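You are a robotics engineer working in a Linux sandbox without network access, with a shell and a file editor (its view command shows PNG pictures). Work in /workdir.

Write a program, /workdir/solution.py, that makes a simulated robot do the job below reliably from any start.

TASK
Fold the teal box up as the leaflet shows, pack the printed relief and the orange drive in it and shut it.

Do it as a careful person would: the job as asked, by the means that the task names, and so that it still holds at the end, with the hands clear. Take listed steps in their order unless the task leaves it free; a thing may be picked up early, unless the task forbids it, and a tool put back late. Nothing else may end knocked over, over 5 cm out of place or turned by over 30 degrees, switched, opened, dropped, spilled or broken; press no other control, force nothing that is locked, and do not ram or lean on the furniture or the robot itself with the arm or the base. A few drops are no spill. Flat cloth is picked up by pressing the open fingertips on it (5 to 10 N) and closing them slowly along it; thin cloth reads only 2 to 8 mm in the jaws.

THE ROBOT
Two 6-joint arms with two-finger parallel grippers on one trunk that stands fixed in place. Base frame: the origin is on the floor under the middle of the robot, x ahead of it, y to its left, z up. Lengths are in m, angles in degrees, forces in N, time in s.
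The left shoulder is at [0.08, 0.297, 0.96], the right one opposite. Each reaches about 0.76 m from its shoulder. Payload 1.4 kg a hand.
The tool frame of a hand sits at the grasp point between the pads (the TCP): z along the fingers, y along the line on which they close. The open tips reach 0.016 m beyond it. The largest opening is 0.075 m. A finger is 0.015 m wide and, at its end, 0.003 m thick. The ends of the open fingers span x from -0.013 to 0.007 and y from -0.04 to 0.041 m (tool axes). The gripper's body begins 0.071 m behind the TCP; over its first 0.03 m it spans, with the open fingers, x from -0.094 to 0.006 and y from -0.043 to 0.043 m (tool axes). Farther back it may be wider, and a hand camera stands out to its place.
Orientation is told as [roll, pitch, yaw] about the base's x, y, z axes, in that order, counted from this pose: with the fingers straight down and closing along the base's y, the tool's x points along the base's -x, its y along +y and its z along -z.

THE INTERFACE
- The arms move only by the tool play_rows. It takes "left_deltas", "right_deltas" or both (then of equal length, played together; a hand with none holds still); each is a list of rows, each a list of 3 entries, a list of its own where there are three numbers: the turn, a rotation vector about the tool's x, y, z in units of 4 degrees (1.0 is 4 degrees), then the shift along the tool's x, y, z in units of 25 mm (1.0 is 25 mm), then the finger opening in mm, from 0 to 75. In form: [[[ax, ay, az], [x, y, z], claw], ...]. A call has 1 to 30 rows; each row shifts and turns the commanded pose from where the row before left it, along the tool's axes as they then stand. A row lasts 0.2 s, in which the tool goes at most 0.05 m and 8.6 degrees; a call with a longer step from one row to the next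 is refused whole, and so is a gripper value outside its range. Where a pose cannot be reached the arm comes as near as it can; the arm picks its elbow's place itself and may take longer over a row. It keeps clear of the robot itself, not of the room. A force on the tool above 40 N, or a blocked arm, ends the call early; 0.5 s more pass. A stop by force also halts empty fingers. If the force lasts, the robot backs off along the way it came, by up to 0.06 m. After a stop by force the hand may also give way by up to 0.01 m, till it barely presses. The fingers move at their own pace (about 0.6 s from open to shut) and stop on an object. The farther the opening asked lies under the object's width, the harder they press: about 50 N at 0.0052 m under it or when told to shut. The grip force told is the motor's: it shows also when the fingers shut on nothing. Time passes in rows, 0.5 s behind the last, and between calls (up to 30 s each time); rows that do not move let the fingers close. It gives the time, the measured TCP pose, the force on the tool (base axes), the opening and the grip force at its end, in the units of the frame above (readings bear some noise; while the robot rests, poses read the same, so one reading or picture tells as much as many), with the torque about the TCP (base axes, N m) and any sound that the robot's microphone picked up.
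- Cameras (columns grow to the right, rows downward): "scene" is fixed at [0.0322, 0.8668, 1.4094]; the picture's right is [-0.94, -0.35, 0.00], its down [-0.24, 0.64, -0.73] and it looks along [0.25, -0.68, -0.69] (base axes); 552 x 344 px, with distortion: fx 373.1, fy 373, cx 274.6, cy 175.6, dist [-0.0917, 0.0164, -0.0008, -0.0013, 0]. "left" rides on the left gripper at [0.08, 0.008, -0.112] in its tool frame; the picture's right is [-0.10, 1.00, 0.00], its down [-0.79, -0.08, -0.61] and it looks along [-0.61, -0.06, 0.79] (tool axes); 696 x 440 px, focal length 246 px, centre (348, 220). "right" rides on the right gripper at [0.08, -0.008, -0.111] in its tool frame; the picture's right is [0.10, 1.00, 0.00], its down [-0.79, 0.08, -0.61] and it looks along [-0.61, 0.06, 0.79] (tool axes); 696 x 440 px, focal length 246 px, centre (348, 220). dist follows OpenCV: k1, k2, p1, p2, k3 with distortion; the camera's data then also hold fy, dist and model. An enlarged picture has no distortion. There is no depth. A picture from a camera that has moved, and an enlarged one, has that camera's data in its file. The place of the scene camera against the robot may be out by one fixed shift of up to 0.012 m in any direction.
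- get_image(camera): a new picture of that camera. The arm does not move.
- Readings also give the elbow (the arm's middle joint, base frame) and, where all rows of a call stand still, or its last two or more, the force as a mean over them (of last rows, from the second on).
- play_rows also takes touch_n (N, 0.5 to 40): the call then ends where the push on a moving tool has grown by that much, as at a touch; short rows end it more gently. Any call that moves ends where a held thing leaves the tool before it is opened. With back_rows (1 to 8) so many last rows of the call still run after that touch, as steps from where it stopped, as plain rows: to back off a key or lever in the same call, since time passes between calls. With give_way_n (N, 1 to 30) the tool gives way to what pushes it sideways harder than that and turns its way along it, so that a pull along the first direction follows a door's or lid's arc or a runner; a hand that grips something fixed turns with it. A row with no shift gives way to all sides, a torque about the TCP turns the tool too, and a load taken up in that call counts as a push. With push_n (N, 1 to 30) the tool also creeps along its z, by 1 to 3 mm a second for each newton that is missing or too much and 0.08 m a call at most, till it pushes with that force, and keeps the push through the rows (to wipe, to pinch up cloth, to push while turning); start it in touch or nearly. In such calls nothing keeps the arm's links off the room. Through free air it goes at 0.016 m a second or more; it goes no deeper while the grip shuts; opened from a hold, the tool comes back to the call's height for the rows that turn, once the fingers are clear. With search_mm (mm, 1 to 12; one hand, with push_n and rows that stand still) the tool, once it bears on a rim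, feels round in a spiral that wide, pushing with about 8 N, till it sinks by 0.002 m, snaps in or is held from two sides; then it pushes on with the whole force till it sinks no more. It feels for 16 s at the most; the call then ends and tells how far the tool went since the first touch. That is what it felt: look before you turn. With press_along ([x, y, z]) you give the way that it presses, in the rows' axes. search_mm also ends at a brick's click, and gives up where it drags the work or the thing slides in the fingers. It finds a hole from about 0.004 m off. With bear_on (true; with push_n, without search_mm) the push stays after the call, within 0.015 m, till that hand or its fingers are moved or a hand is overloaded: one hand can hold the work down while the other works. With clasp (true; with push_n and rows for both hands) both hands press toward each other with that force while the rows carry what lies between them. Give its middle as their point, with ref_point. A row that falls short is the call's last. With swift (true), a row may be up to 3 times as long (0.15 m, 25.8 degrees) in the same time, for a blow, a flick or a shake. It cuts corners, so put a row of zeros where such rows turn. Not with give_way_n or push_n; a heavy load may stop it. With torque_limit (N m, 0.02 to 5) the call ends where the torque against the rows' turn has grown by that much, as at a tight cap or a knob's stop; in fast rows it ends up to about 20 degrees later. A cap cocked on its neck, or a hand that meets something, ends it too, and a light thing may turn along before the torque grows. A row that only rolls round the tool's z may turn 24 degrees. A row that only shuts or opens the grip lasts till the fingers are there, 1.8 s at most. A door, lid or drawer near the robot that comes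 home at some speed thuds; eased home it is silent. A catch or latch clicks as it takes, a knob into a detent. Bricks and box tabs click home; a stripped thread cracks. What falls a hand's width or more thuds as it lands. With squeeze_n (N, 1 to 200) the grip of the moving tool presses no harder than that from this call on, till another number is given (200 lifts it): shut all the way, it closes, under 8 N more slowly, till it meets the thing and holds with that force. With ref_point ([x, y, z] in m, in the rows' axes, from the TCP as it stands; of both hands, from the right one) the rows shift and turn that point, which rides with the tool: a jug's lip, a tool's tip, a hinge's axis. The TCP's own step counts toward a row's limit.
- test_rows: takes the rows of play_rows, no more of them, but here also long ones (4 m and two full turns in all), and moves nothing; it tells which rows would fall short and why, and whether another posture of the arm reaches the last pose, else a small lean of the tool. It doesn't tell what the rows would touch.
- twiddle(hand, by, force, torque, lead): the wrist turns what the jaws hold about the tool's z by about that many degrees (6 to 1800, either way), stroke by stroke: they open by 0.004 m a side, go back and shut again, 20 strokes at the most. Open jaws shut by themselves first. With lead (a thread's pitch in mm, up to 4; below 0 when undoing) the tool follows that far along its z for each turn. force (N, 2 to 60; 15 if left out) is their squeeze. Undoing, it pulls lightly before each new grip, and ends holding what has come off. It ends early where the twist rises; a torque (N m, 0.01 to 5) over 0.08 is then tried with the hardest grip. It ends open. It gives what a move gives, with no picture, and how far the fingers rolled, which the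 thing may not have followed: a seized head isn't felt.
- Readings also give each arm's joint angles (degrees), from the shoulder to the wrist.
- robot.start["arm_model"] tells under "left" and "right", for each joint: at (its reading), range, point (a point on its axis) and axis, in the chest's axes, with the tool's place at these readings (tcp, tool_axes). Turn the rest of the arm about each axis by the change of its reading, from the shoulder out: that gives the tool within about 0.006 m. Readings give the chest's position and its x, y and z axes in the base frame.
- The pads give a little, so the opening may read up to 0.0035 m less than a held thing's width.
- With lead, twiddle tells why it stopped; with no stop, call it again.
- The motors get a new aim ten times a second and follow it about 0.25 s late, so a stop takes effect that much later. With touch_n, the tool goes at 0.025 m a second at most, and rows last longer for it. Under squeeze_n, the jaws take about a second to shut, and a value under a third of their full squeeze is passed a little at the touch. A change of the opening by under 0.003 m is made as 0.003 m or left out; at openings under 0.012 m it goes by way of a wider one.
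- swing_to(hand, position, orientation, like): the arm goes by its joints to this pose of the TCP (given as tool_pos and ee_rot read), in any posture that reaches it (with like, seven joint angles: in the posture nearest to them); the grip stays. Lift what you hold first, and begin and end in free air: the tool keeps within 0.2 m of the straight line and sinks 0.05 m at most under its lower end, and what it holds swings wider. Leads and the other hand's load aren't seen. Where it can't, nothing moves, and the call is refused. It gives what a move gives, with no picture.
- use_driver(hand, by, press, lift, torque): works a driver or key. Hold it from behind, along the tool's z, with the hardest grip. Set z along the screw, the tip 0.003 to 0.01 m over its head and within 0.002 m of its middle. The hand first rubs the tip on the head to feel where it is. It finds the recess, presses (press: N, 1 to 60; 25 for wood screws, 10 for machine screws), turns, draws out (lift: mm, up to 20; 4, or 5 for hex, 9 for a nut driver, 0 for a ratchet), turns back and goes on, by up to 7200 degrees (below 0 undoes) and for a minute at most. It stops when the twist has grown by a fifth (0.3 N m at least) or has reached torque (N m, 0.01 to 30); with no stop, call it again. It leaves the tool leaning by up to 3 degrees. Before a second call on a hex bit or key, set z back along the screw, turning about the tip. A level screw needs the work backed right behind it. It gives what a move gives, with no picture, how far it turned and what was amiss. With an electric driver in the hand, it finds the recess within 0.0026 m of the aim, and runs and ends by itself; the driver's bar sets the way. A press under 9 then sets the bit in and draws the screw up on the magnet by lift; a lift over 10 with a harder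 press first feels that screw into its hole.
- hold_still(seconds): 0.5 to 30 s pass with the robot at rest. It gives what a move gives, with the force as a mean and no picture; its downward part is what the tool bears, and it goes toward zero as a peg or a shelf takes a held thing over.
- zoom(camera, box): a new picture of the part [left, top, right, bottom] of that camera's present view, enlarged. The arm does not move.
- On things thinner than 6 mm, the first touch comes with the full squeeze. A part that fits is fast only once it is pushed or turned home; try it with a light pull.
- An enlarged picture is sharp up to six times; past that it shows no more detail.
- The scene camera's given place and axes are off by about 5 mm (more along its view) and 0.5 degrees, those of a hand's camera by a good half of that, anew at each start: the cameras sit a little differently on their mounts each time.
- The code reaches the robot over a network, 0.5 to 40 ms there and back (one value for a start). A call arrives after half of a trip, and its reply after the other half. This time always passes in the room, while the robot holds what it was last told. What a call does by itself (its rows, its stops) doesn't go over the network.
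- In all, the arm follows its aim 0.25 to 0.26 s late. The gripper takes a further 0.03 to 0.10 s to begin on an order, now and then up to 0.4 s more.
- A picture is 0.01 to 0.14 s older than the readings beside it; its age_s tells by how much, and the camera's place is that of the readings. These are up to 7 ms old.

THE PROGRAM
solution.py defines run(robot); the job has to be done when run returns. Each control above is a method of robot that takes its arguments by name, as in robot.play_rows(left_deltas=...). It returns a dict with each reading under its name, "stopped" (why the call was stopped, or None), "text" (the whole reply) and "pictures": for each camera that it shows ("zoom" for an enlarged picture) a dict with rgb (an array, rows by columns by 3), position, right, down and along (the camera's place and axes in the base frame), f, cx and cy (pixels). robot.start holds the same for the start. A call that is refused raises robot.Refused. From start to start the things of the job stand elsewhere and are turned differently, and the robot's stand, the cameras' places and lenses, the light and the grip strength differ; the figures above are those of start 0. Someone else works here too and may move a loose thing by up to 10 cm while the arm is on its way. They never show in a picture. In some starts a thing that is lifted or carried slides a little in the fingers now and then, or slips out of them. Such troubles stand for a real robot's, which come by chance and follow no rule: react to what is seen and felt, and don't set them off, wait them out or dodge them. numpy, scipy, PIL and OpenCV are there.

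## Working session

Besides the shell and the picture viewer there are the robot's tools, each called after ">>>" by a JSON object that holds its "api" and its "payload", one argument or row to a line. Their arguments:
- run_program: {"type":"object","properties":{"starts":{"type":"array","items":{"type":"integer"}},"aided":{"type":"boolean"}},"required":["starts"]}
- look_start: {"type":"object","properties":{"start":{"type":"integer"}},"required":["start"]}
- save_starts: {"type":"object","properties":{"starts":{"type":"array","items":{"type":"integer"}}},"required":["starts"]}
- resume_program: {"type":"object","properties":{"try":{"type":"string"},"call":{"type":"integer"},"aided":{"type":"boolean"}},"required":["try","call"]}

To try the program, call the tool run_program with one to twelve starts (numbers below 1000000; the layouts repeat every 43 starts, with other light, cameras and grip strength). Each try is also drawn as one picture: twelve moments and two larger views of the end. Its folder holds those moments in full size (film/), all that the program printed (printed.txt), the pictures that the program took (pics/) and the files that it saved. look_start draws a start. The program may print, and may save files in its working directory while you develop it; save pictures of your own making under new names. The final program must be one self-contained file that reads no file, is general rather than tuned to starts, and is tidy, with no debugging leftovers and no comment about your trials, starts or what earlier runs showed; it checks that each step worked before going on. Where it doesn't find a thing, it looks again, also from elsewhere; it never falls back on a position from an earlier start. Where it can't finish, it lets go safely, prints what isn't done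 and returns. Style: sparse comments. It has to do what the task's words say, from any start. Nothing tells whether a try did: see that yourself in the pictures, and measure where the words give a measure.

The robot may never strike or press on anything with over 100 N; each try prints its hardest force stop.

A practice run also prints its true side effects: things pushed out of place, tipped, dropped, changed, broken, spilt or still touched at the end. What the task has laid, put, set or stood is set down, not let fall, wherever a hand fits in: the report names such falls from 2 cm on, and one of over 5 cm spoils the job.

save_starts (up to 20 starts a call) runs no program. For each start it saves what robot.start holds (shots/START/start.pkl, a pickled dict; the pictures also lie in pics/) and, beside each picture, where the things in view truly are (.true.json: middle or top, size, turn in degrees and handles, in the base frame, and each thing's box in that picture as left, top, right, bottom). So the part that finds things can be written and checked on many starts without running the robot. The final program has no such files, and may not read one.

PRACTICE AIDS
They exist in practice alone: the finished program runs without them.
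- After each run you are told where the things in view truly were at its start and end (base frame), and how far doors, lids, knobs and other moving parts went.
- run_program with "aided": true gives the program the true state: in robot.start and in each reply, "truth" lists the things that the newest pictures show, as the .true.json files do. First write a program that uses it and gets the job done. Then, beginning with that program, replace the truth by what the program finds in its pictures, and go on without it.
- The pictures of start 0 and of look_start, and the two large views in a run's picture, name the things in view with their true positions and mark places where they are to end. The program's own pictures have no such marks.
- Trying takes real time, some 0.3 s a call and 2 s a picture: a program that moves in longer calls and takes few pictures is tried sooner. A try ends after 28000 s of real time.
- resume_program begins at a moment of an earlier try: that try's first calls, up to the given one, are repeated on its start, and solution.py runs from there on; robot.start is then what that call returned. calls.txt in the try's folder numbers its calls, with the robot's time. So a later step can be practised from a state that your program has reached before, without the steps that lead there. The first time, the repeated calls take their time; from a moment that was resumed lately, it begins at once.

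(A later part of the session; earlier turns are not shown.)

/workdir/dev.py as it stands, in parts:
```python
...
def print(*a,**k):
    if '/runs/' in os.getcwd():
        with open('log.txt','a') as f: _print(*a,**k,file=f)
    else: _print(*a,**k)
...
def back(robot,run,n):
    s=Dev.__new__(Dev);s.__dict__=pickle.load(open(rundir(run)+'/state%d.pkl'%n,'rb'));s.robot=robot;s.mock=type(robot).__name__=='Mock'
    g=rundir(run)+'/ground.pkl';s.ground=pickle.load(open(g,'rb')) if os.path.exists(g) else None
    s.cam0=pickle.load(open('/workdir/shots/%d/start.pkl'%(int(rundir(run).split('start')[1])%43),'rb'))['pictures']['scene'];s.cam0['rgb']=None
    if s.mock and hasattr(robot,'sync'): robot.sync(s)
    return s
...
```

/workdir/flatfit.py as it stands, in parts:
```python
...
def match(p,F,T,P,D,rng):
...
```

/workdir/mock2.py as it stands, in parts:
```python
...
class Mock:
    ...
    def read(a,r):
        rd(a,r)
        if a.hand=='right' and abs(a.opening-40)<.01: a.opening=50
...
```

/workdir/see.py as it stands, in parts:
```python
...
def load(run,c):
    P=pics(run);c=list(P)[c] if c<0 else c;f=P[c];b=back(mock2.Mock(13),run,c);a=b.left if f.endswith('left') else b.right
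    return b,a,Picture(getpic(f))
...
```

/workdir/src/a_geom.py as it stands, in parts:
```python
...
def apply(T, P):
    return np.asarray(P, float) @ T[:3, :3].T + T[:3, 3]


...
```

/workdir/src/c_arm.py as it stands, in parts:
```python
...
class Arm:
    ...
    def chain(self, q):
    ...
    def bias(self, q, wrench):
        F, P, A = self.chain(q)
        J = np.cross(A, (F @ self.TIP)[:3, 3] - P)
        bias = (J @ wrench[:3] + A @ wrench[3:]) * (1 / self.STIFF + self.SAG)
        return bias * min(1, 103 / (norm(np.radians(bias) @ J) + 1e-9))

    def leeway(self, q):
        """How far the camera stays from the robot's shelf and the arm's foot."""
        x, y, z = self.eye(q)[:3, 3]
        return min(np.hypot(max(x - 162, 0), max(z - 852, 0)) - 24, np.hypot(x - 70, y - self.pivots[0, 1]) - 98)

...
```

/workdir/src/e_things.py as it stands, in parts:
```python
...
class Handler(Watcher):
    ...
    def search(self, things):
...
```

```bash
cd /workdir; for d in runs/104_* runs/105_* runs/106_*; do f=$d/log.txt; [ -f $f ] || f=$d/printed.txt; grep -q "raise_flap top" $f || continue; echo -n "${d#runs/}: "; awk '/>> raise_flap top/{p=1} />> raise_front/{if(p)exit} p' $f | grep -E " (roll|over|overfold) |look" | awk '{o=""; for(i=1;i<=NF;i++) if($i~/^(top|inn)=/) o=o substr($i,1,1) substr($i,5) ","; if($2=="look") printf "[%s] ",o; else printf "%s%s ",($2=="overfold"?"O":$2=="over"?"o":""),o}' | sed 's/,\]/]/g; s/, / /g' | cut -c1-330; echo; done | grep -v '^$'
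```

```text
104_start17: [t2/0] t3 [t3/3] t20,i14 [t5/5] t25,i16 [t6/6] t24,i16 [t9/7] t36,i18 [t17/15] t47,i18 [t26/22] t58,i19 [t35/30,i0/7] t75,i17 [t46/39,i0/8] t86,i15 ot134,i10 [t85/76,i0/8] 
104_start18: [t2/0] t4 [t5/4] t25,i16 [t7/6] t35,i17 [t14/14] t46,i18 [t25/21] t54,i17 [t33/27,i0/6] t72,i17 [t45/38,i0/7] t88,i15 ot138,i8 [t87/78,i0/7] 
104_start2: [t1/0] t19,i16 [t5/4] t24,i18 [t8/6] t31,i18 [t14/12] t38,i19 [t20/16,i0/6] t46,i20 [t29/22,i0/8] t53,i20 [t35/27,i0/8] t66,i20 [t43/34,i0/8] t80,i19 ot125,i14 [t81/71,i0/9] 
104_start20: [t2/0] t4 [t4/4] t18,i13 [t4/4] t23,i16 [t5/5] t22,i15 [t8/6] t34,i18 [t15/13] t39,i16 [t20/17] t48,i17 [t27/23,i0/5] t59,i17 [t35/30,i0/6] t76,i17 [t47/40,i0/7] t87,i14 ot134,i10 [t84/76,i0/7] 
104_start24: [t2/0] 
104_start3: [t1/0] t5 [t5/5] i15,t26 [t7/7] i16,t37 [t17/15] i17,t48 [t26/23] i17,t62 [t37/32,i0/5] i15,t82 [t49/44,i0/6] Oi12,t124 [t78/70,i0/6] 
105_start0: [t1/0] t20,i16 [t5/3] t22,i16 [t8/5] t32,i18 [t18/12] t42,i20 [t24/19,i0/6] t48,i20 [t36/24,i0/8] t66,i20 [t40/34,i0/8] t76,i17 ot128,i14 [t82/73,i0/9] 
105_start14: [t1/0] t23,i15 [t6/5] t29,i15 [t11/9] t43,i16 [t21/19] t49,i15 [t29/24] t62,i14 [t39/32] t82,i14 ot138,i9 [t84/78,i0/5] 
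105_start16: [t2/0] t4 [t4/4]  [t7/6]  [t8/7] t33,i15 [t15/13] t40,i15 [t20/17] t52,i15 [t27/25] t70,i14 [t40/37] t89,i14 ot141,i6 [t85/80] 
105_start18: [t2/0] [] [t36/0,i2/0] [t0/0]  [t1/1]  [t0/1]  [t0/1]  [t0/2]  [t1/3] t20,i12 [t3/5] t22,i12 [t4/6] t24,i11 [t5/8,i5/-0] t26,i12 [t5/8,i5/-1] t29,i12 [t6/10,i6/-1] [i6/-1] [t33/10,i0/-1] [t10/10] t41,i14 [t18/18] t50,i12 [t24/24] t56,i11 [t24/27] t61,i11 [t34/32] t74,i10 [t38/39] t84,i10 ot137,i5 [t79/78] 
105_start20: [t1/0] t3 [t5/4] t20,i17 [t8/5]  [t11/7] t35,i22 [t20/14,i0/6] t46,i24 [t30/22,i0/10] t55,i24 [t38/28,i0/10] t70,i22 ot113,i18 [t78/67,i0/11] 
105_start24: [t2/0] t21,i14 [t6/4] t22,i12 [t10/8] t12 [t14/11] t39,i16 [t20/17] t49,i16 [t32/23] t60,i15 [t36/31] t78,i15 ot128,i11 [t79/73,i0/5] 
105_start4: [t2/0] t18,i13 
105_start8: [t1/0] t14,i24 [t6/1,i0/6] t13,i27 [t7/1,i0/8] t16,i38 [t13/2,i0/16] t17,i41 [t16/3,i0/19] t18,i45 [t19/6,i0/22] t20,i51 [t19/7,i0/26] t19,i51 [t19/7,i0/27] t20,i51 [t42/6,i0/27] t21,i73 oi120 [t76/9,i0/68] 
106_start10: [t1/0,i1/-0] t3 [t2/3,i2/-1] i14,t22 [t3/5,i3/-0] i15,t25 [t3/6,i4/1] i16,t33 [t3/13,i13/2] i17,t40 [t4/17,i19/3] i16,t45 [t4/21,i23/4] i18,t57 [t5/29,i31/6] i17,t77 oi10,t112 [t63/63,i10/6] 
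106_start11: [t1/0,i2/-0] t5 [t2/5,i4/0] t25,i15 [t2/7,i7/1] t35,i17 [t14/14,i3/3] t45,i18 [t3/21,i23/4] t52,i18 [t4/26,i29/7] t68,i17 [t5/35,i36/7] t81,i17 ot112,i11 [t8/63,i64/7] 
106_start14: [t1/0,i1/-0]  [t0/1,i1/-1] t19,i14 [t1/4,i1/-1] t21,i14 [t1/4,i2/-1] t26,i14 [t3/7,i3/-1]  [t6/9,i2/-0]  [t6/9,i3/-0]  [t3/9,i5/-0] t33,i13 [t4/13,i8/-1] t31,i10 [t4/13,i10/-0] t32,i10 [t3/14,i12/-0] t34,i11 [t2/15,i13/-1] t37,i12 [t13/17,i3/-1]  [t3/18,i18/-0] t44,i11 [t3/21,i20/-0] t50,i11 [t4/24,i23/-1] t57,i12 [t4/30,i28/1] 
106_start18: [t0/0,i1/-0] t3 [t2/3,i2/-0] t23,i14 [t2/6,i4/0] t25,i15 [t3/7,i3/1] t34,i16 [t2/13,i15/3] t38,i16 [t2/17,i18/3] t44,i17 [t3/20,i21/4] t50,i17 [t3/24,i25/5] t64,i18 [t5/33,i33/6] t80,i17 ot115,i11 [t8/64,i65/7] 
106_start20: [t1/0,i1/-0] t4 [t1/4,i4/1] t21,i15 [t3/6,i5/2] t11 [t3/11,i12/4] t41,i18 [t3/18,i20/5] t45,i17 [t3/21,i23/5] t48,i17 [t3/24,i26/5] t53,i17 [t3/28,i30/7] t68,i16 [t5/35,i37/6] t81,i15 ot107,i12 [t8/62,i63/7] 
106_start4: [t1/0,i1/0] t19,i14 [t2/4,i2/-0] t20,i14 [t2/4,i2/0] t23,i16 [t7/7,i3/3] t34,i19 [t2/14,i18/5] t40,i21 [t4/18,i21/6] t44,i20 [t4/21,i24/7] t50,i20 [t4/25,i29/8] t67,i20 ot101,i16 [t7/59,i62/9] Ot112 [t8/64,i66/9] 
106_start7: [t1/0,i1/0] t3 [t2/3,i2/-1] i14,t20 [t3/4,i3/0] i14,t20 [t3/5,i3/0] i16,t33 [t2/13,i15/2] i16,t40 [t3/18,i21/3] i17,t46 [t3/22,i25/4] i18,t60 [t34/30,i3/6] i16,t78 [t43/41,i5/6] i14,t88 oi8,t137 [t9/78,i84/7] 
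106_start8: [t0/0,i1/0] t18,i13 [t0/5,i16/1] t33,i16 [t1/12,i16/2] t40,i17 [t3/17,i20/4] t47,i18 [t4/21,i23/4] t52,i18 [t4/26,i30/6] t72,i18 ot105,i13 [t59/59,i8/7] Ot134 [t76/76,i9/7] 
```

```bash
cd /workdir; for s in 20 11; do echo == $s; grep ground runs/106_start$s/log.txt; awk '/>> raise_flap wing\+/{p=1} p' runs/106_start$s/log.txt | grep -v "^ground" | grep -E "look|>>|Trouble|STOP" | sed 's/\] \[[^]]*\]/]/' | cut -c1-95 | grep -B3 -A6 -m1 ">> raise_flap wing-";  awk '/>> raise_flap wing-/{p=1} p' runs/106_start$s/log.txt | grep -E " (sq|roll) " | head -3 | cut -c1-110; done; echo == 23; grep -B4 -A3 -m1 "out of reach" runs/106_start23/log.txt | cut -c1-230; echo == 14;  grep -B2 "STOP.*out of reach" runs/106_start14/log.txt | cut -c1-200; echo == 7;  grep -B2 "STOP.*out of reach" runs/106_start7/log.txt | cut -c1-200
```

```text
== 20
ground 300.0 -505.0 [0, 710, 685, 650]
638 look l 114 0.90 [384.8 136.8   5.2] w+=30/33
648 look l 108 0.93 [381.4 136.5   5.3] w+=74/74
659 look l 107 0.68 [381.8 136.7   5.3] w+=95/94
659 >> raise_flap wing- t=1029
663 look l 97 0.92 [381.1 136.    5. ] w-=0/0
668 STOP 
Trouble: a move was cut short: out of reach
668 >> recover t=1039
While looking for the box: the box is not where it was expected
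681 >> crease_lid t=1056
== 11
ground 305.0 -470.0 [770, 760, 755, 830]
902 look l 113 0.91 [387.3 137.2   5.9] w+=25/28
914 look l 94 0.89 [383.7 135.2   7.6] w+=61/62
924 look l 86 0.55 [382.5 134.2   7.4] w+=96/96
924 >> raise_flap wing- t=1417
928 look l 78 0.89 [381.5 133.4   7. ] w-=0/0
933 STOP 
Trouble: a move was cut short: out of reach
== 23
207 look l 132 0.76 [334.2 140.2   1.6] [-23.8   3.2  -0.4] be+=94/93 s+=87/81 be-=0/-8 fe-=0/-8 fe+=0/-11
213 ear 0 0 s-=80 be-=157 be+=93
217 look l 182 0.92 [335.3 138.7   1.8] [-22.7   2.7  -0.2] be-=91/91 fe-=0/-7 fe+=0/-11
223 STOP 
left hand out of reach, approached as far as the arm can: row 7 (row 7: the arm would meet the robot's body; short by 0.004 m and 1.0 degrees)
right_tool_pos: [0.3138, -0.4343, 0.9497]
right_ee_rot: 
Trouble: a move was cut short: out of reach
== 14
757 >> take relief [ 292.7 -132.2  161. ] t=1207
761 spy relief 0.95 1.00 [ 293. -133.  161.] [15. -6. -1.]
764 STOP right hand out of reach, approached as far as the arm can: row 5 (row 5: the arm would meet the robot's body; short by 0.003 m and 0.0 degrees)
== 7
```

```bash
cd /workdir; cat > reach.py <<'E'
from dev import *
for f in sorted(glob.glob('runs/10[4-9]_*/log.txt')+glob.glob('runs/11*_*/log.txt')+glob.glob('runs/104_*/printed.txt')):
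    L=open(f).read().split('\n');run,st=map(int,re.findall(r'\d+',f)[:2])
    for i,l in enumerate(L):
        m=re.match(r'(\d+) STOP',l)
        t=' '.join(L[i:i+2])
        if m and 'out of reach' in t and 'N (the' not in l:
            try: s=back(None,(run,st),int(m[1]))
            except Exception as e: continue
            a=s.left if 'left hand out' in t else s.right
            T,P,A=a.chain(a.q)
            print(run,st,m[1],a.hand[0],'tcp',T[:3,3].round(),'z',T[:3,2].round(1),'cam',apply(T,[80,0,-112]).round(),'wrist',P[3].round(),P[4].round(),P[5].round(),'q',a.q.round(),re.search(r'\(row[^)]*',t)[0][5:60] if '(row' in t else '')
E
python3 reach.py | cut -c1-260; sed -n 219,224p runs/106_start23/calls.txt
```

```text
104 0 45 l tcp [223. 333. 840.] z [-0.  0. -1.] cam [148. 318. 954.] wrist [ 274.  341. 1078.] [ 310.  348. 1003.] [271. 341. 969.] q [-11.  -2. 141.  43.  91.  -0.] 5: the arm would meet the robot's body; short by 0.007 
104 0 125 l tcp [220. 339. 843.] z [-0.  0. -1.] cam [146. 324. 958.] wrist [ 273.  345. 1082.] [ 309.  353. 1007.] [269. 345. 973.] q [-12.  -2. 140.  44.  91.  -2.] 5: the arm would meet the robot's body; short by 0.011 
104 0 138 l tcp [225. 220. 793.] z [ 0.  0. -1.] cam [213. 296. 907.] wrist [ 232.  171. 1032.] [263. 148. 957.] [231. 173. 923.] q [ 37.   7. 146.  28.  91. -45.] 4: the arm would meet the robot's body; short by 0.025 
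106 11 933 l tcp [218. 340. 743.] z [-0.1  0.  -1. ] cam [238. 257. 851.] wrist [243. 383. 983.] [272. 396. 905.] [232. 380. 874.] q [-24.  17. 153.  16.  94.  70.] 7: the arm would meet the robot's body; short by 0.009 
106 14 177 l tcp [339. 254. 747.] z [ 0.5 -0.2 -0.9] cam [220. 295. 803.] wrist [266. 287. 977.] [335. 283. 930.] [317. 277. 881.] q [  4.  19. 151. -19.  78.  -8.] 7: the arm would meet the robot's body; short by 0.004 
106 14 181 l tcp [338. 252. 747.] z [ 0.5 -0.2 -0.9] cam [220. 294. 803.] wrist [266. 287. 977.] [335. 282. 930.] [317. 276. 881.] q [  4.  19. 151. -19.  78.  -7.] 3: the arm would meet the robot's body; short by 0.011 
106 14 764 r tcp [ 273. -125.  765.] z [ 0.2 -0.1 -1. ] cam [181. -90. 861.] wrist [ 279. -137. 1010.] [ 317. -109.  941.] [ 291. -134.  902.] q [ 37.  21. 134.  19.  98.  58.] 5: the arm would meet the robot's body; short by 0.003 
106 20 668 l tcp [211. 350. 737.] z [-0.2  0.1 -1. ] cam [230. 263. 842.] wrist [243. 387. 977.] [270. 401. 900.] [230. 386. 869.] q [-26.  19. 152.  16.  97.  66.] 1: the arm would meet the robot's body; short by 0.006 
106 23 223 l tcp [344. 240. 766.] z [ 0.5 -0.3 -0.8] cam [224. 286. 815.] wrist [260. 282. 991.] [332. 276. 949.] [316. 269. 899.] q [  5.  15. 152. -19.  76.  -6.] 7: the arm would meet the robot's body; short by 0.004 
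106 23 227 l tcp [343. 238. 767.] z [ 0.5 -0.3 -0.8] cam [223. 285. 815.] wrist [259. 282. 991.] [331. 276. 949.] [315. 269. 899.] q [  5.  14. 152. -19.  76.  -6.] 3: the arm would meet the robot's body; short by 0.012 
106 23 242 l tcp [344. 254. 766.] z [ 0.5 -0.3 -0.8] cam [221. 296. 813.] wrist [256. 293. 989.] [328. 291. 948.] [313. 283. 898.] q [  2.  14. 154. -20.  75.  -7.] 7: the arm would meet the robot's body; short by 0.008 
106 23 246 l tcp [343. 251. 767.] z [ 0.5 -0.3 -0.8] cam [221. 294. 813.] wrist [255. 293. 989.] [328. 290. 948.] [313. 281. 898.] q [  2.  14. 154. -20.  75.  -7.] 3: the arm would meet the robot's body; short by 0.013 
106 23 262 l tcp [345. 257. 766.] z [ 0.5 -0.3 -0.8] cam [222. 297. 814.] wrist [257. 296. 990.] [330. 295. 948.] [314. 286. 898.] q [  1.  14. 153. -20.  75.  -6.] 7: the arm would meet the robot's body; short by 0.009 
106 23 266 l tcp [344. 255. 767.] z [ 0.5 -0.3 -0.8] cam [221. 295. 814.] wrist [256. 295. 990.] [329. 293. 948.] [314. 285. 899.] q [  1.  14. 153. -20.  75.  -6.] 3: the arm would meet the robot's body; short by 0.013 
106 23 283 l tcp [346. 262. 766.] z [ 0.5 -0.3 -0.8] cam [222. 300. 814.] wrist [256. 299. 990.] [329. 298. 948.] [314. 290. 898.] q [  0.  14. 153. -20.  76.  -7.] 7: the arm would meet the robot's body; short by 0.009 
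106 23 287 l tcp [345. 260. 767.] z [ 0.5 -0.3 -0.8] cam [222. 298. 814.] wrist [256. 298. 990.] [329. 298. 949.] [314. 289. 899.] q [  1.  14. 153. -20.  75.  -7.] 3: the arm would meet the robot's body; short by 0.012 
106 7 375 l tcp [270. 165. 755.] z [ 0.1 -0.1 -1. ] cam [267. 251. 862.] wrist [245. 136. 996.] [281. 105. 927.] [254. 129. 887.] q [ 41.  20. 141.  13.  91. -54.] 7: the arm would meet the robot's body; short by 0.01 m
219 366.1 s play_rows
220 370.0 s play_rows
221 374.0 s play_rows
222 375.2 s play_rows
223 377.1 s play_rows
224 379.1 s play_rows
```

```bash
cd /workdir; cat > reach2.py <<'E'
from dev import *
for run,st,n,h in ((106,14,177,'left'),(106,23,223,'left'),(106,23,242,'left'),(106,23,283,'left'),(106,14,764,'right'),(106,7,375,'left'),(106,11,933,'left')):
    s=back(None,(run,st),n);a=getattr(s,h);q=a.meant+a.trim+a.bias(a.meant,a.wrench)
    T,P,A=a.chain(q);print(st,n,'cam',apply(T,[80,8*a.side,-112]).round(),'tcp',T[:3,3].round(),'wrist',P[3:,0].round(),'q',q.round(),'F',a.wrench[:3].round(),'lee %.0f'%a.leeway(a.meant))
# closest approaches that went through
best=[]
for d in glob.glob('runs/10[56]_*'):
    for f in glob.glob(d+'/state*.pkl')[::3]:
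        D=pickle.load(open(f,'rb'))
        for h in('left','right'):
            a=D[h];c=apply(a.chain(a.sent)[0],[80,8*a.side,-112]);best.append((round(np.hypot(max(c[0]-162,0),max(c[2]-852,0))),d[5:],h[0],tuple(c.round().astype(int).tolist())))
seen=set()
for b in sorted(best)[:60]:
    if b[1] not in seen: seen.add(b[1]);print(b)
E
python3 reach2.py | cut -c1-200; grep -B3 -A1 "375 STOP" runs/106_start7/log.txt | cut -c1-120
```

```text
14 177 cam [222. 303. 802.] tcp [339. 254. 747.] wrist [266. 335. 317.] q [  4.  19. 151. -19.  78.  -8.] F [0. 0. 0.] lee 58
23 223 cam [226. 293. 814.] tcp [344. 240. 766.] wrist [260. 332. 316.] q [  5.  15. 152. -19.  76.  -6.] F [0. 0. 0.] lee 25
23 242 cam [224. 304. 812.] tcp [344. 254. 766.] wrist [256. 328. 313.] q [  2.  14. 154. -20.  75.  -7.] F [0. 0. 0.] lee 22
23 283 cam [224. 307. 812.] tcp [346. 262. 766.] wrist [256. 329. 314.] q [  0.  14. 153. -20.  76.  -7.] F [0. 0. 0.] lee 23
14 764 cam [178. -98. 861.] tcp [ 273. -125.  765.] wrist [279. 317. 291.] q [ 37.  21. 134.  19.  98.  58.] F [0. 0. 0.] lee 18
7 375 cam [275. 251. 863.] tcp [270. 165. 755.] wrist [245. 281. 254.] q [ 41.  20. 141.  13.  91. -54.] F [0. 0. 0.] lee 76
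11 933 cam [224. 255. 847.] tcp [208. 341. 740.] wrist [242. 268. 227.] q [-24.  18. 153.  17.  96.  70.] F [  0.   0. -23.] lee 78
(17, '106_start14', 'r', (172, 77, 866))
(23, '106_start23', 'l', (185, 313, 811))
(25, '105_start0', 'r', (186, 30, 857))
(27, '105_start24', 'l', (189, 295, 801))
(32, '105_start23', 'l', (190, 271, 866))
(32, '106_start7', 'l', (189, 259, 868))
(33, '105_start8', 'r', (178, 83, 881))
(34, '106_start18', 'l', (191, 276, 869))
(35, '105_start16', 'l', (197, 306, 797))
(35, '105_start18', 'l', (192, 276, 870))
(36, '105_start7', 'l', (195, 256, 868))
364 sq in [-17.3   1.7] out [45.3  2.5] F [ 1.5 -0.9 20.2] gap 62.6 12 fe+=-5 s+=86 be+=-5 s-=2
365 roll in [-30.3   4.8] out [18.8 30.3] F [-0.6 -0.2 22.5] gap 55.4 0 
370 look l 119 0.80 [360.1 144.3  -2.1] [-16.9   1.3   0.9] s-=0/-0 be+=0/-5
375 STOP 
left hand out of reach, approached as far as the arm can: row 7 (row 7: the arm would meet the robot's body; short by 0.
```

```bash
cd /workdir; awk '/>> roll_over/{n++} n>=1' runs/106_start7/log.txt | grep -v "STOP" | sed 's/\] \[[^]]*\]/]/' | cut -c1-135 | head -24; grep -B3 ">> roll_over" runs/106_start7/log.txt | grep look | head -2 | cut -c1-130; echo == 11; grep -B4 "does not stand up" runs/106_start11/log.txt | cut -c1-135; echo == ups; grep -h -E "^[0-9]+ (up|low|clamp|eased|seat) |SOUND" runs/106_start{8,18,4,14,20,11}/log.txt | sed 's/in \[[^]]*\] //' | cut -c1-105
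```

```text
620 >> roll_over t=937
624 up in [-77.6 106.4] out [-33.8  52.5] F [-2.4 -1.4  0.8] gap 69.7 0 s+=84 top=78 fro=18
Trouble: the front wall does not stand up
624 >> recover t=943
633 look l 242 0.66 [389.8 162.3  -2.5] inn=86/4 top=13/63 fro=54/13
633 >> build_front t=960
639 spy relief 0.95 1.00 [ 400. -136.   11.]
639 spy drive 0.79 1.00 [582. -68.  32.]
644 look l 245 0.81 [390.3 161.9  -2.5] fro=9/13 top=68/63 inn=3/4
644 >> raise_flap top t=976
648 look l 187 0.76 [390.4 161.4  -2.6] top=66/63 inn=5/4
648 >> raise_front t=979
654 sq in [-21.    0.3] out [43.7 -1.1] F [-0.3  0.2 20.4] gap 64.7 7 inn=5 top=80 fro=14
655 roll in [-23.8   3.8] out [25.7 28.6] F [ 1.2 -1.7 20.7] gap 55.4 0 fro=53
660 look l 280 0.87 [389.3 161.7  -2.4] fro=21/27 top=75/78
666 sq in [-25.4   1.4] out [38.  -0.7] F [ 0.9 -1.6 20.5] gap 63.5 3 top=78 fro=29
667 roll in [-27.    3.5] out [19.3 26.5] F [ 2.3 -1.7 20.1] gap 51.7 0 fe+=86 s+=82 fro=71 fe-=86
672 look l 276 0.78 [389.9 163.   -2.6] fro=39/37 top=76/77
678 sq in [-33.    3.1] out [30.4  0.9] F [-0.1  0.6 20.4] gap 63.5 4 fe+=81 fro=48 fe-=83
679 roll in [-36.7   2.9] out [ 1.8 21.3] F [ 0.3 -2.4 22.2] gap 42.7 1 fe+=147 s+=74 top=64 fro=101 fe-=147 s-=74
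684 look l 221 0.77 [390.7 162.5  -2.6] fro=58/58 top=65/64 s-=78/73
690 look r 99 0.68 [391.6 163.6  -2.8] s-=78/73
690 >> roll_over t=1047
692 up in [-42.7  87. ] out [ 0.6 25.8] F [-0.7 -7.9  1.7] gap 75.0 0 fe+=116 s+=77 top=58 fro=95 fe-=115 s-=77
614 look l 194 0.73 [388.9 161.2  -3. ] [-20.1  -0.8  -0. ] fro=52/17 top=11/78 inn=84/7
620 look r 145 0.64 [389.4 157.2  -3.6] [-18.6  -2.8  -0.6] inn=84/7 top=11/78 fro=51/17
== 11
770 look l 253 0.72 [409.6 201.1   5.8] [-0.4 -1.9 -0.2] fro=53/30 top=14/64 inn=59/7
776 look r 106 0.80 [401.5 177.1   5.4] [ -7.5 -22.9  -0.6] fro=52/30 top=14/64 inn=60/7
776 >> roll_over t=1177
778 up in [-59.1 104.9] out [-19.2  42.1] F [ 0.5 -4.   1.2] gap 74.5 0 fe-=96 fro=88 top=59 fe+=99
Trouble: the front wall does not stand up
== ups
498 up out [ 1.9 26.4] F [-0.9 -8.8  1.1] gap 74.9 1 fe+=105 fro=91 top=65 fe-=101
517 low out [0.9 1.4] F [-2.4 -3.6  5.1] gap 31.4 5 inn=50
518 clamp out [-0.3  1.5] F [1.6 2.1 1.5] gap 8.3 55 fro=90 top=71 inn=109
519 eased out [0.9 3.6] F [-0.1 -0.9 13.4] gap 9.0 18 top=75 inn=105
520 SOUND click, click
551 up out [ 7.4 21.3] F [ -1.2 -12.4   2.2] gap 75.1 2 s-=74 s+=75 fro=96 fe-=117 top=52 fe+=119
579 low out [1.1 2.9] F [-0.9 -2.   7.3] gap 31.6 3 
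580 clamp out [-1.8  4.1] F [1.1 0.2 3.7] gap 8.2 58 fro=90 top=70 inn=110
581 eased out [2.8 6.8] F [-0.4 -1.5 15.7] gap 8.8 16 top=73 inn=107
582 SOUND click, click
465 up out [ 3.2 26.2] F [ -1.9 -12.2   3.1] gap 70.1 2 fe-=101 top=58 fe+=101
480 low out [0.6 5.9] F [-1.4 -3.3  5.6] gap 30.7 4 inn=52
481 clamp out [1.1 6.3] F [0.6 0.3 2.8] gap 8.8 25 fro=90 top=75 inn=105
482 eased out [-0.5  8.8] F [ 0.3  0.2 14.5] gap 8.8 25 
483 SOUND click, click
497 up out [ 3.9 24.6] F [ -0.9 -10.    0.2] gap 74.9 0 fe-=105 fro=92 top=61 fe+=104
512 low out [3.6 0.3] F [-1.8 -5.7  5. ] gap 30.4 7 inn=52
513 clamp out [1.2 0.3] F [-0.8 -2.2  1.5] gap 9.0 27 s-=88 fro=90 top=72 s+=88 inn=108
514 eased out [1.3 1.4] F [ 1.4 -0.5 12.5] gap 8.6 27 
515 SOUND click, click
579 up out [ 6.  24.5] F [ -0.6 -10.5   1.8] gap 75.0 0 fe-=98 fe+=94
590 low out [0.7 6.7] F [-1.9 -1.7  5.7] gap 30.1 3 
591 clamp out [-0.7  9.3] F [1.4 2.  2.9] gap 8.7 47 fro=90 top=72 inn=108
592 eased out [ 1.3 10. ] F [-0.4 -0.5 15.5] gap 9.0 14 top=74 inn=106
593 SOUND click, click
668 SOUND thud, thud
778 up out [-19.2  42.1] F [ 0.5 -4.   1.2] gap 74.5 0 fe-=96 fro=88 top=59 fe+=99
834 up out [ 1.1 28.4] F [-1.2 -7.5  1.3] gap 74.8 2 s-=76 fe-=111 fro=94 top=51 fe+=111
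853 low out [1.  7.1] F [-3.6 -2.7  7.9] gap 31.6 3 inn=49
854 clamp out [1.1 7.3] F [-1.1  1.7  2.9] gap 8.4 57 top=72 s+=88 inn=109
855 eased out [0.8 9.5] F [ 1.   0.6 15.1] gap 9.0 15 top=74 inn=107
856 SOUND click, click
```

```bash
cd /workdir; wc -l src/*.py; cat src/c_arm.py
```

```text
  103 src/a_geom.py
  278 src/b_vision.py
  110 src/b_world.py
  264 src/c_arm.py
  136 src/d_eyes.py
  223 src/e_things.py
  112 src/f_stage.py
  195 src/g_fold.py
  142 src/h_front.py
  137 src/i_lid.py
  140 src/j_job.py
 1840 total
from b_world import *


class Stopped(Trouble):
    pass


def aim(T, gap=None, force=(0, 0, 0), off=0):
    """A waypoint for the fingertips' middle, with a force to exert `off` along the closing line."""
    force = np.asarray(force, float)
    return T, gap, np.r_[force, np.cross(off * T[:3, 1], force)]


def moved(M, point):
    T, gap, wrench = point if isinstance(point, tuple) else aim(point)
    return M @ T, gap, (wrench.reshape(2, 3) @ M[:3, :3].T).ravel()


class Arm:
    """Kinematics of one soft arm. Forces are exerted by commanding the joints' spring deflection."""
    JOINTS = [0, 1, 3, 4, 5, 6]
    STIFF = np.radians([80e3, 80e3, 80e3, 10e3, 10e3, 10e3])
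    SAG = np.array([0, 65, 80, 280, 350, 0]) * 1e-6
    PLAY = np.array([0.14, 0.02, 0.02, 0.04, 0.07, 0.08])
    LAG = np.array([0.13, 0.35, 0.3, 0.22, 0.2, 0.22])
    MASS = np.array([1.3, 0.9, 0.45, 0.35, 0.7])
    TIP = pose([0, 0, 16])
    FINGER = np.array([(0, -6, 3), (27, -31, 6.5), (47, -49, 16), (60, -90, 27), (75, -90, 27)])

    def __init__(self, start, hand):
        model = start['arm_model'][hand]
        chest = pose(1000 * np.array(start['chest position']), np.array(start['chest axes']).T)
        self.hand, self.side = hand, 1 if hand == 'left' else -1
        self.zero, self.limits = np.array(model['at'])[self.JOINTS], np.array(model['range'], float)[self.JOINTS].T
        self.pivots = apply(chest, 1000 * np.array(model['point'])[self.JOINTS])
        self.axes = np.array([unit(chest[:3, :3] @ model['axis'][j]) for j in self.JOINTS])
        tool = Rotation.from_matrix(chest[:3, :3] @ np.array(model['tool_axes']).T).as_matrix()
        self.home = pose(apply(chest, 1000 * np.array(model['tcp'])), tool)
        self.error, self.base, self.fix = np.zeros(12), np.eye(4), np.eye(4)
        self.q, self.way = self.zero.copy(), np.zeros(6)
        self.read(start)
        self.mount = inv(self.chain(self.q)[0]) @ Picture(start['pictures'][hand]).T
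        self.gap = min(self.opening, 75)
        self.adopt()

    def chain(self, q):
        R, t, pivots, axes = np.eye(3), np.zeros(3), [], []
        for p, axis, angle in zip(self.pivots, self.axes, q - self.zero):
            pivots.append(R @ p + t)
            axes.append(R @ axis)
            turn = rot(axis, angle)
            t, R = t + R @ (p - turn @ p), R @ turn
        return pose(t, R) @ self.home, np.array(pivots), np.array(axes)

    def inverse(self, T, q, bounds=(-180, 180), weight=3.5):
        """weight: how many mm of miss a degree of miss counts for."""
        for _ in range(50):
            F, P, A = self.chain(q)
            miss = np.r_[T[:3, 3] - F[:3, 3], weight * rotvec(T[:3, :3] @ F[:3, :3].T)]
            if norm(miss) < 0.01:
                break
            J = np.vstack([np.radians(np.cross(A, F[:3, 3] - P)).T, weight * A.T])
            for _ in range(2):
                d = np.linalg.solve(J.T @ J + 0.003 * np.eye(6), J.T @ miss)
                J[:, (q <= bounds[0]) & (d < 0) | (q >= bounds[1]) & (d > 0)] = 0
            last, q = q, np.clip(q + d * min(1, 23 / (np.abs(d).max() + 1e-9)), *bounds)
            if np.abs(q - last).max() < 1e-3:
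                break
        return q, norm(miss)

    def read(self, reply):
        T = pose(1000 * np.array(reply[self.hand + '_tool_pos']), rpy(*reply[self.hand + '_ee_rot']))
        q = self.inverse(T, np.array(reply[self.hand + '_joint angles'])[self.JOINTS])[0]
        self.way, self.q = np.clip(self.way + (q - self.q) / 0.2, -1, 1), q
        self.force = np.array(reply[self.hand + '_wrist_force'])
        self.opening, self.grip = 1000 * reply[self.hand + '_finger_gap'], reply[self.hand + '_grip_force']

    def adopt(self):
        """Takes the measured posture as the commanded one."""
        self.sent, self.meant = self.q.copy(), self.q.copy()
        self.wrench, self.trim = np.zeros(6), np.zeros(6)
        self.goal = self.tip(self.meant)

    def weight(self, q):
        T, P, A = self.chain(q)
        centres = np.vstack([(P[1:5] + P[2:6]) / 2, P[5] + 40 * T[:3, 2]])
        moment = np.cumsum((centres * self.MASS[:, None])[::-1], 0)[::-1]
        lever = moment - np.cumsum(self.MASS[::-1])[::-1, None] * P[1:]
        return np.r_[0, (np.cross(lever, -9.81 * Z) * A[1:]).sum(1)]

    def bent(self):
        """The present posture with the links' give and the joints' play."""
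        d = self.sent - self.q
        load = self.STIFF * np.sign(d) * np.maximum(np.abs(d) - self.LAG, 0)
        return self.q + self.SAG * (self.weight(self.q) - load) - self.PLAY * self.way

    def tip(self, q=None):
        q = self.bent() if q is None else q + self.SAG * self.weight(q)
        return self.fix @ self.base @ self.chain(q + self.error[:6])[0] @ self.TIP

    def eye(self, q=None, error=None):
        q, error = self.bent() if q is None else q, self.error if error is None else error
        return self.base @ self.chain(q + error[:6])[0] @ self.mount @ shift(error[6:])

    def shape(self, gap):
        """Corners of the hand's convex parts, from the fingertips' middle."""
        rings = [[corners((x, 6), (s * gap / 2, s * (gap / 2 + thick)), (-h,)) for h, x, thick in self.FINGER] for s in (1, -1)]
        return [np.vstack(pair) for r in rings for pair in zip(r, r[1:])] + [corners((-94, 0), (-47, 47), (-125, -78))]

    def clearance(self, T, gap, P):
        """How far the hand and its camera stay from these points."""
        Q = apply(inv(T), P)
        x, y, h = Q[:, 0], np.abs(Q[:, 1]) - gap / 2, -Q[:, 2]
        back, thick = [np.interp(h, self.FINGER[:, 0], self.FINGER[:, k]) for k in (1, 2)]
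        fingers = np.max([-h, 0.75 * (back - x), x - 6, -y, y - thick], 0)
        return min(fingers.min(), norm(Q - [80, 0, -128], axis=1).min() - 26)

    def joints(self, T, near, weight=3.5):
        offset = self.error[:6] + self.SAG * self.weight(near)
        bounds = self.limits + offset + [[1, 1, 16, 1, 1, 1], [-1] * 6]
        q, miss = self.inverse(inv(self.fix @ self.base) @ T @ inv(self.TIP), near + offset, bounds, weight)
        return q - self.error[:6] - self.SAG * self.weight(q), miss

    def bearing(self, p):
        return atan2(*(p - self.pivots[0])[1::-1])

    def bias(self, q, wrench):
        F, P, A = self.chain(q)
        J = np.cross(A, (F @ self.TIP)[:3, 3] - P)
        bias = (J @ wrench[:3] + A @ wrench[3:]) * (1 / self.STIFF + self.SAG)
        return bias * min(1, 103 / (norm(np.radians(bias) @ J) + 1e-9))

    def leeway(self, q):
        """How far the camera stays from the robot's shelf and the arm's foot."""
        x, y, z = self.eye(q)[:3, 3]
        return min(np.hypot(max(x - 162, 0), max(z - 852, 0)) - 24, np.hypot(x - 70, y - self.pivots[0, 1]) - 98)

    def posture(self, T, wrench=np.zeros(6)):
        """Joint angles for a pose, and their margin to the limits and the trunk (below zero if out of reach)."""
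        turn = self.zero[0] + self.axes[0, 2] * (self.bearing(T[:3, 3]) - self.bearing(self.home[:3, 3]))
        for roll in (0, -85, 85):
            q, miss = self.joints(T, np.array([turn, 55, 80, 35, 90, roll]))
            if miss < 0.1:
                sent = q + self.bias(q, wrench)
                wrist = min(self.chain(k)[1][3:, 0].min() for k in (q, sent))
                return q, min(*(sent - self.limits[0]), *(self.limits[1] - sent), q[2] - 28, wrist - 228, self.leeway(q))
        return q, -miss

    def margin(self, *points):
        return min(self.posture(*(p[::2] if isinstance(p, tuple) else (p,)))[1] for p in points)

    def command(self, T, gap, wrench):
        """Joint command for a waypoint, with a lead against the joints' friction. At a limit, the tilt yields."""
        q, miss = self.joints(T, self.meant)
        if miss > 0.1:
            q, miss = self.joints(T, self.meant, 0.4)
        if miss > 8:
            raise Stopped('the %s hand cannot reach there' % self.hand)
        if np.abs(q - self.meant).max() > 1e-3:
            self.trim = (self.LAG + self.PLAY) * np.tanh((q - self.meant) / 0.15)
        self.meant, self.goal, self.gap, self.wrench = q, T, gap, wrench
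        return np.r_[np.clip(q + self.trim + self.bias(q, wrench), *self.limits), gap]

    def step(self, q0, q1):
        return unshift(inv(self.chain(q0[:6])[0]) @ self.chain(q1[:6])[0])

    def miss(self):
        return (self.tip() - self.goal)[:3, 3]


class Mover:
    """Plays waypoints on the robot and keeps the arms' state."""

    def __init__(self, robot):
        self.robot = robot
        self.left, self.right = self.arms = Arm(robot.start, 'left'), Arm(robot.start, 'right')
        self.clicks, self.held, self.setbacks = 0, None, 0

    def other(self, arm):
        return self.right if arm is self.left else self.left

    def call(self, name, **arguments):
        try:
            reply = getattr(self.robot, name)(**arguments)
        except self.robot.Refused as refusal:
            raise Stopped('a call was refused: %s' % refusal)
        if 'left_tool_pos' in reply:
            for arm in self.arms:
                arm.read(reply)
        self.clicks += str(reply.get('heard')).count('click')
        return reply

    def hold(self, seconds):
        self.call('hold_still', seconds=seconds)

    def send(self, arm, plan, **options):
        """Plays joint commands, cut into rows that keep within the limits of a row."""
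        way = [np.r_[arm.sent, plan[0][6]]]
        for command in plan:
            s = arm.step(way[-1], command)
            way += list(np.linspace(way[-1], command, int(max(norm(s[:3]) / 46, norm(s[3:]) / 8)) + 2)[1:])
        steps = [(arm.step(a, b), float(np.clip(b[6], 0, 75))) for a, b in zip(way, way[1:31])]
        rows = [[(s[3:] / 4).tolist(), (s[:3] / 25).tolist(), gap] for s, gap in steps]
        reply = self.call('play_rows', **{arm.hand + '_deltas': rows}, **options)
        arm.sent, rest = way[len(rows)][:6], way[len(rows) + 1:]
        stop = reply.get('stopped') or ('out of reach' if 'out of reach' in reply.get('text', '') else '')
        row = re.search(r'row (\d+).*left the tool', stop)
        if row and not self.held:
            # Card that slips out from between the pads ends the call too, and takes the other hand's push away.
            other, rest = self.other(arm), way[min(int(row[1]) + 1, len(way) - 1):]
            push, arm.sent, other.sent = np.linspace(other.q, other.sent, 4)[1:], arm.q.copy(), other.q.copy()
            if other.wrench.any():
                self.send(other, [np.r_[q, other.gap] for q in push])
        elif stop:
            for halted in self.arms if reply.get('stopped') else [arm]:
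                halted.adopt()
            raise Stopped('a move was cut short: %s' % stop)
        if rest:
            self.send(arm, rest, **options)

    def go(self, arm, *way, pace=35, **options):
        """Moves along straight lines through the waypoints, at most `pace` mm a row."""
        plan = []
        for point in way:
            T, gap, wrench = point if isinstance(point, tuple) else aim(point)
            T0, gap0, wrench0 = arm.goal, arm.gap, arm.wrench
            gap = gap0 if gap is None else gap
            d = unshift(inv(T0) @ T)
            n = int(max(norm(d[:3]) / pace, norm(d[3:]) / 7, norm((wrench - wrench0)[:3]) / 5) - 1e-6) + 1
            for t in np.arange(1, n + 1) / n:
                plan.append(arm.command(mix(T0, T, t), gap0 + t * (gap - gap0), wrench0 + t * (wrench - wrench0)))
        self.send(arm, plan, **options)

    def route(self, arm, T):
        """Poses on the way to T by the joints, never lower than the lower end."""
        q0, q1 = arm.meant, arm.posture(T)[0]
        fine = [arm.tip(q) for q in np.linspace(q0, q1, int(np.abs(q1 - q0).max() / 1.5) + 2)]
        floor, way = min(fine[0][2, 3], T[2, 3]), [fine[0]]
        for P, after in zip(fine[1:], fine[2:]):
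            d = unshift(inv(way[-1]) @ after)
            if norm(d[:3]) > 38 or norm(d[3:]) > 6.9:
                way.append(raised(P, max(floor - P[2, 3], 0)))
        return way[1:] + [T]

    def travel(self, arm, point, gap=None):
        T, gap = point[:2] if isinstance(point, tuple) else (point, gap)
        self.go(arm, *[aim(P, gap) for P in self.route(arm, T)], pace=44)
        self.resync(arm)

    def resync(self, arm):
        """In free air: mends the record of the command where a stop has changed it."""
        if np.abs(arm.q + arm.LAG * arm.way - arm.sent).max() > 1.3:
            goal, gap = arm.goal, arm.gap
            arm.adopt()
            arm.sent = arm.q + arm.LAG * arm.way
            self.go(arm, aim(goal, gap))

    def settle(self, arm, within=1.5):
        """In free air: trims the command until the tips are where they should be."""
        self.resync(arm)
        for _ in range(2):
            if norm(arm.miss()) > within:
                arm.trim = np.clip(arm.trim + 0.8 * (arm.meant - arm.q + arm.PLAY * arm.way), -1.1, 1.1)
                self.send(arm, [np.r_[np.clip(arm.meant + arm.trim, *arm.limits), arm.gap]])
```

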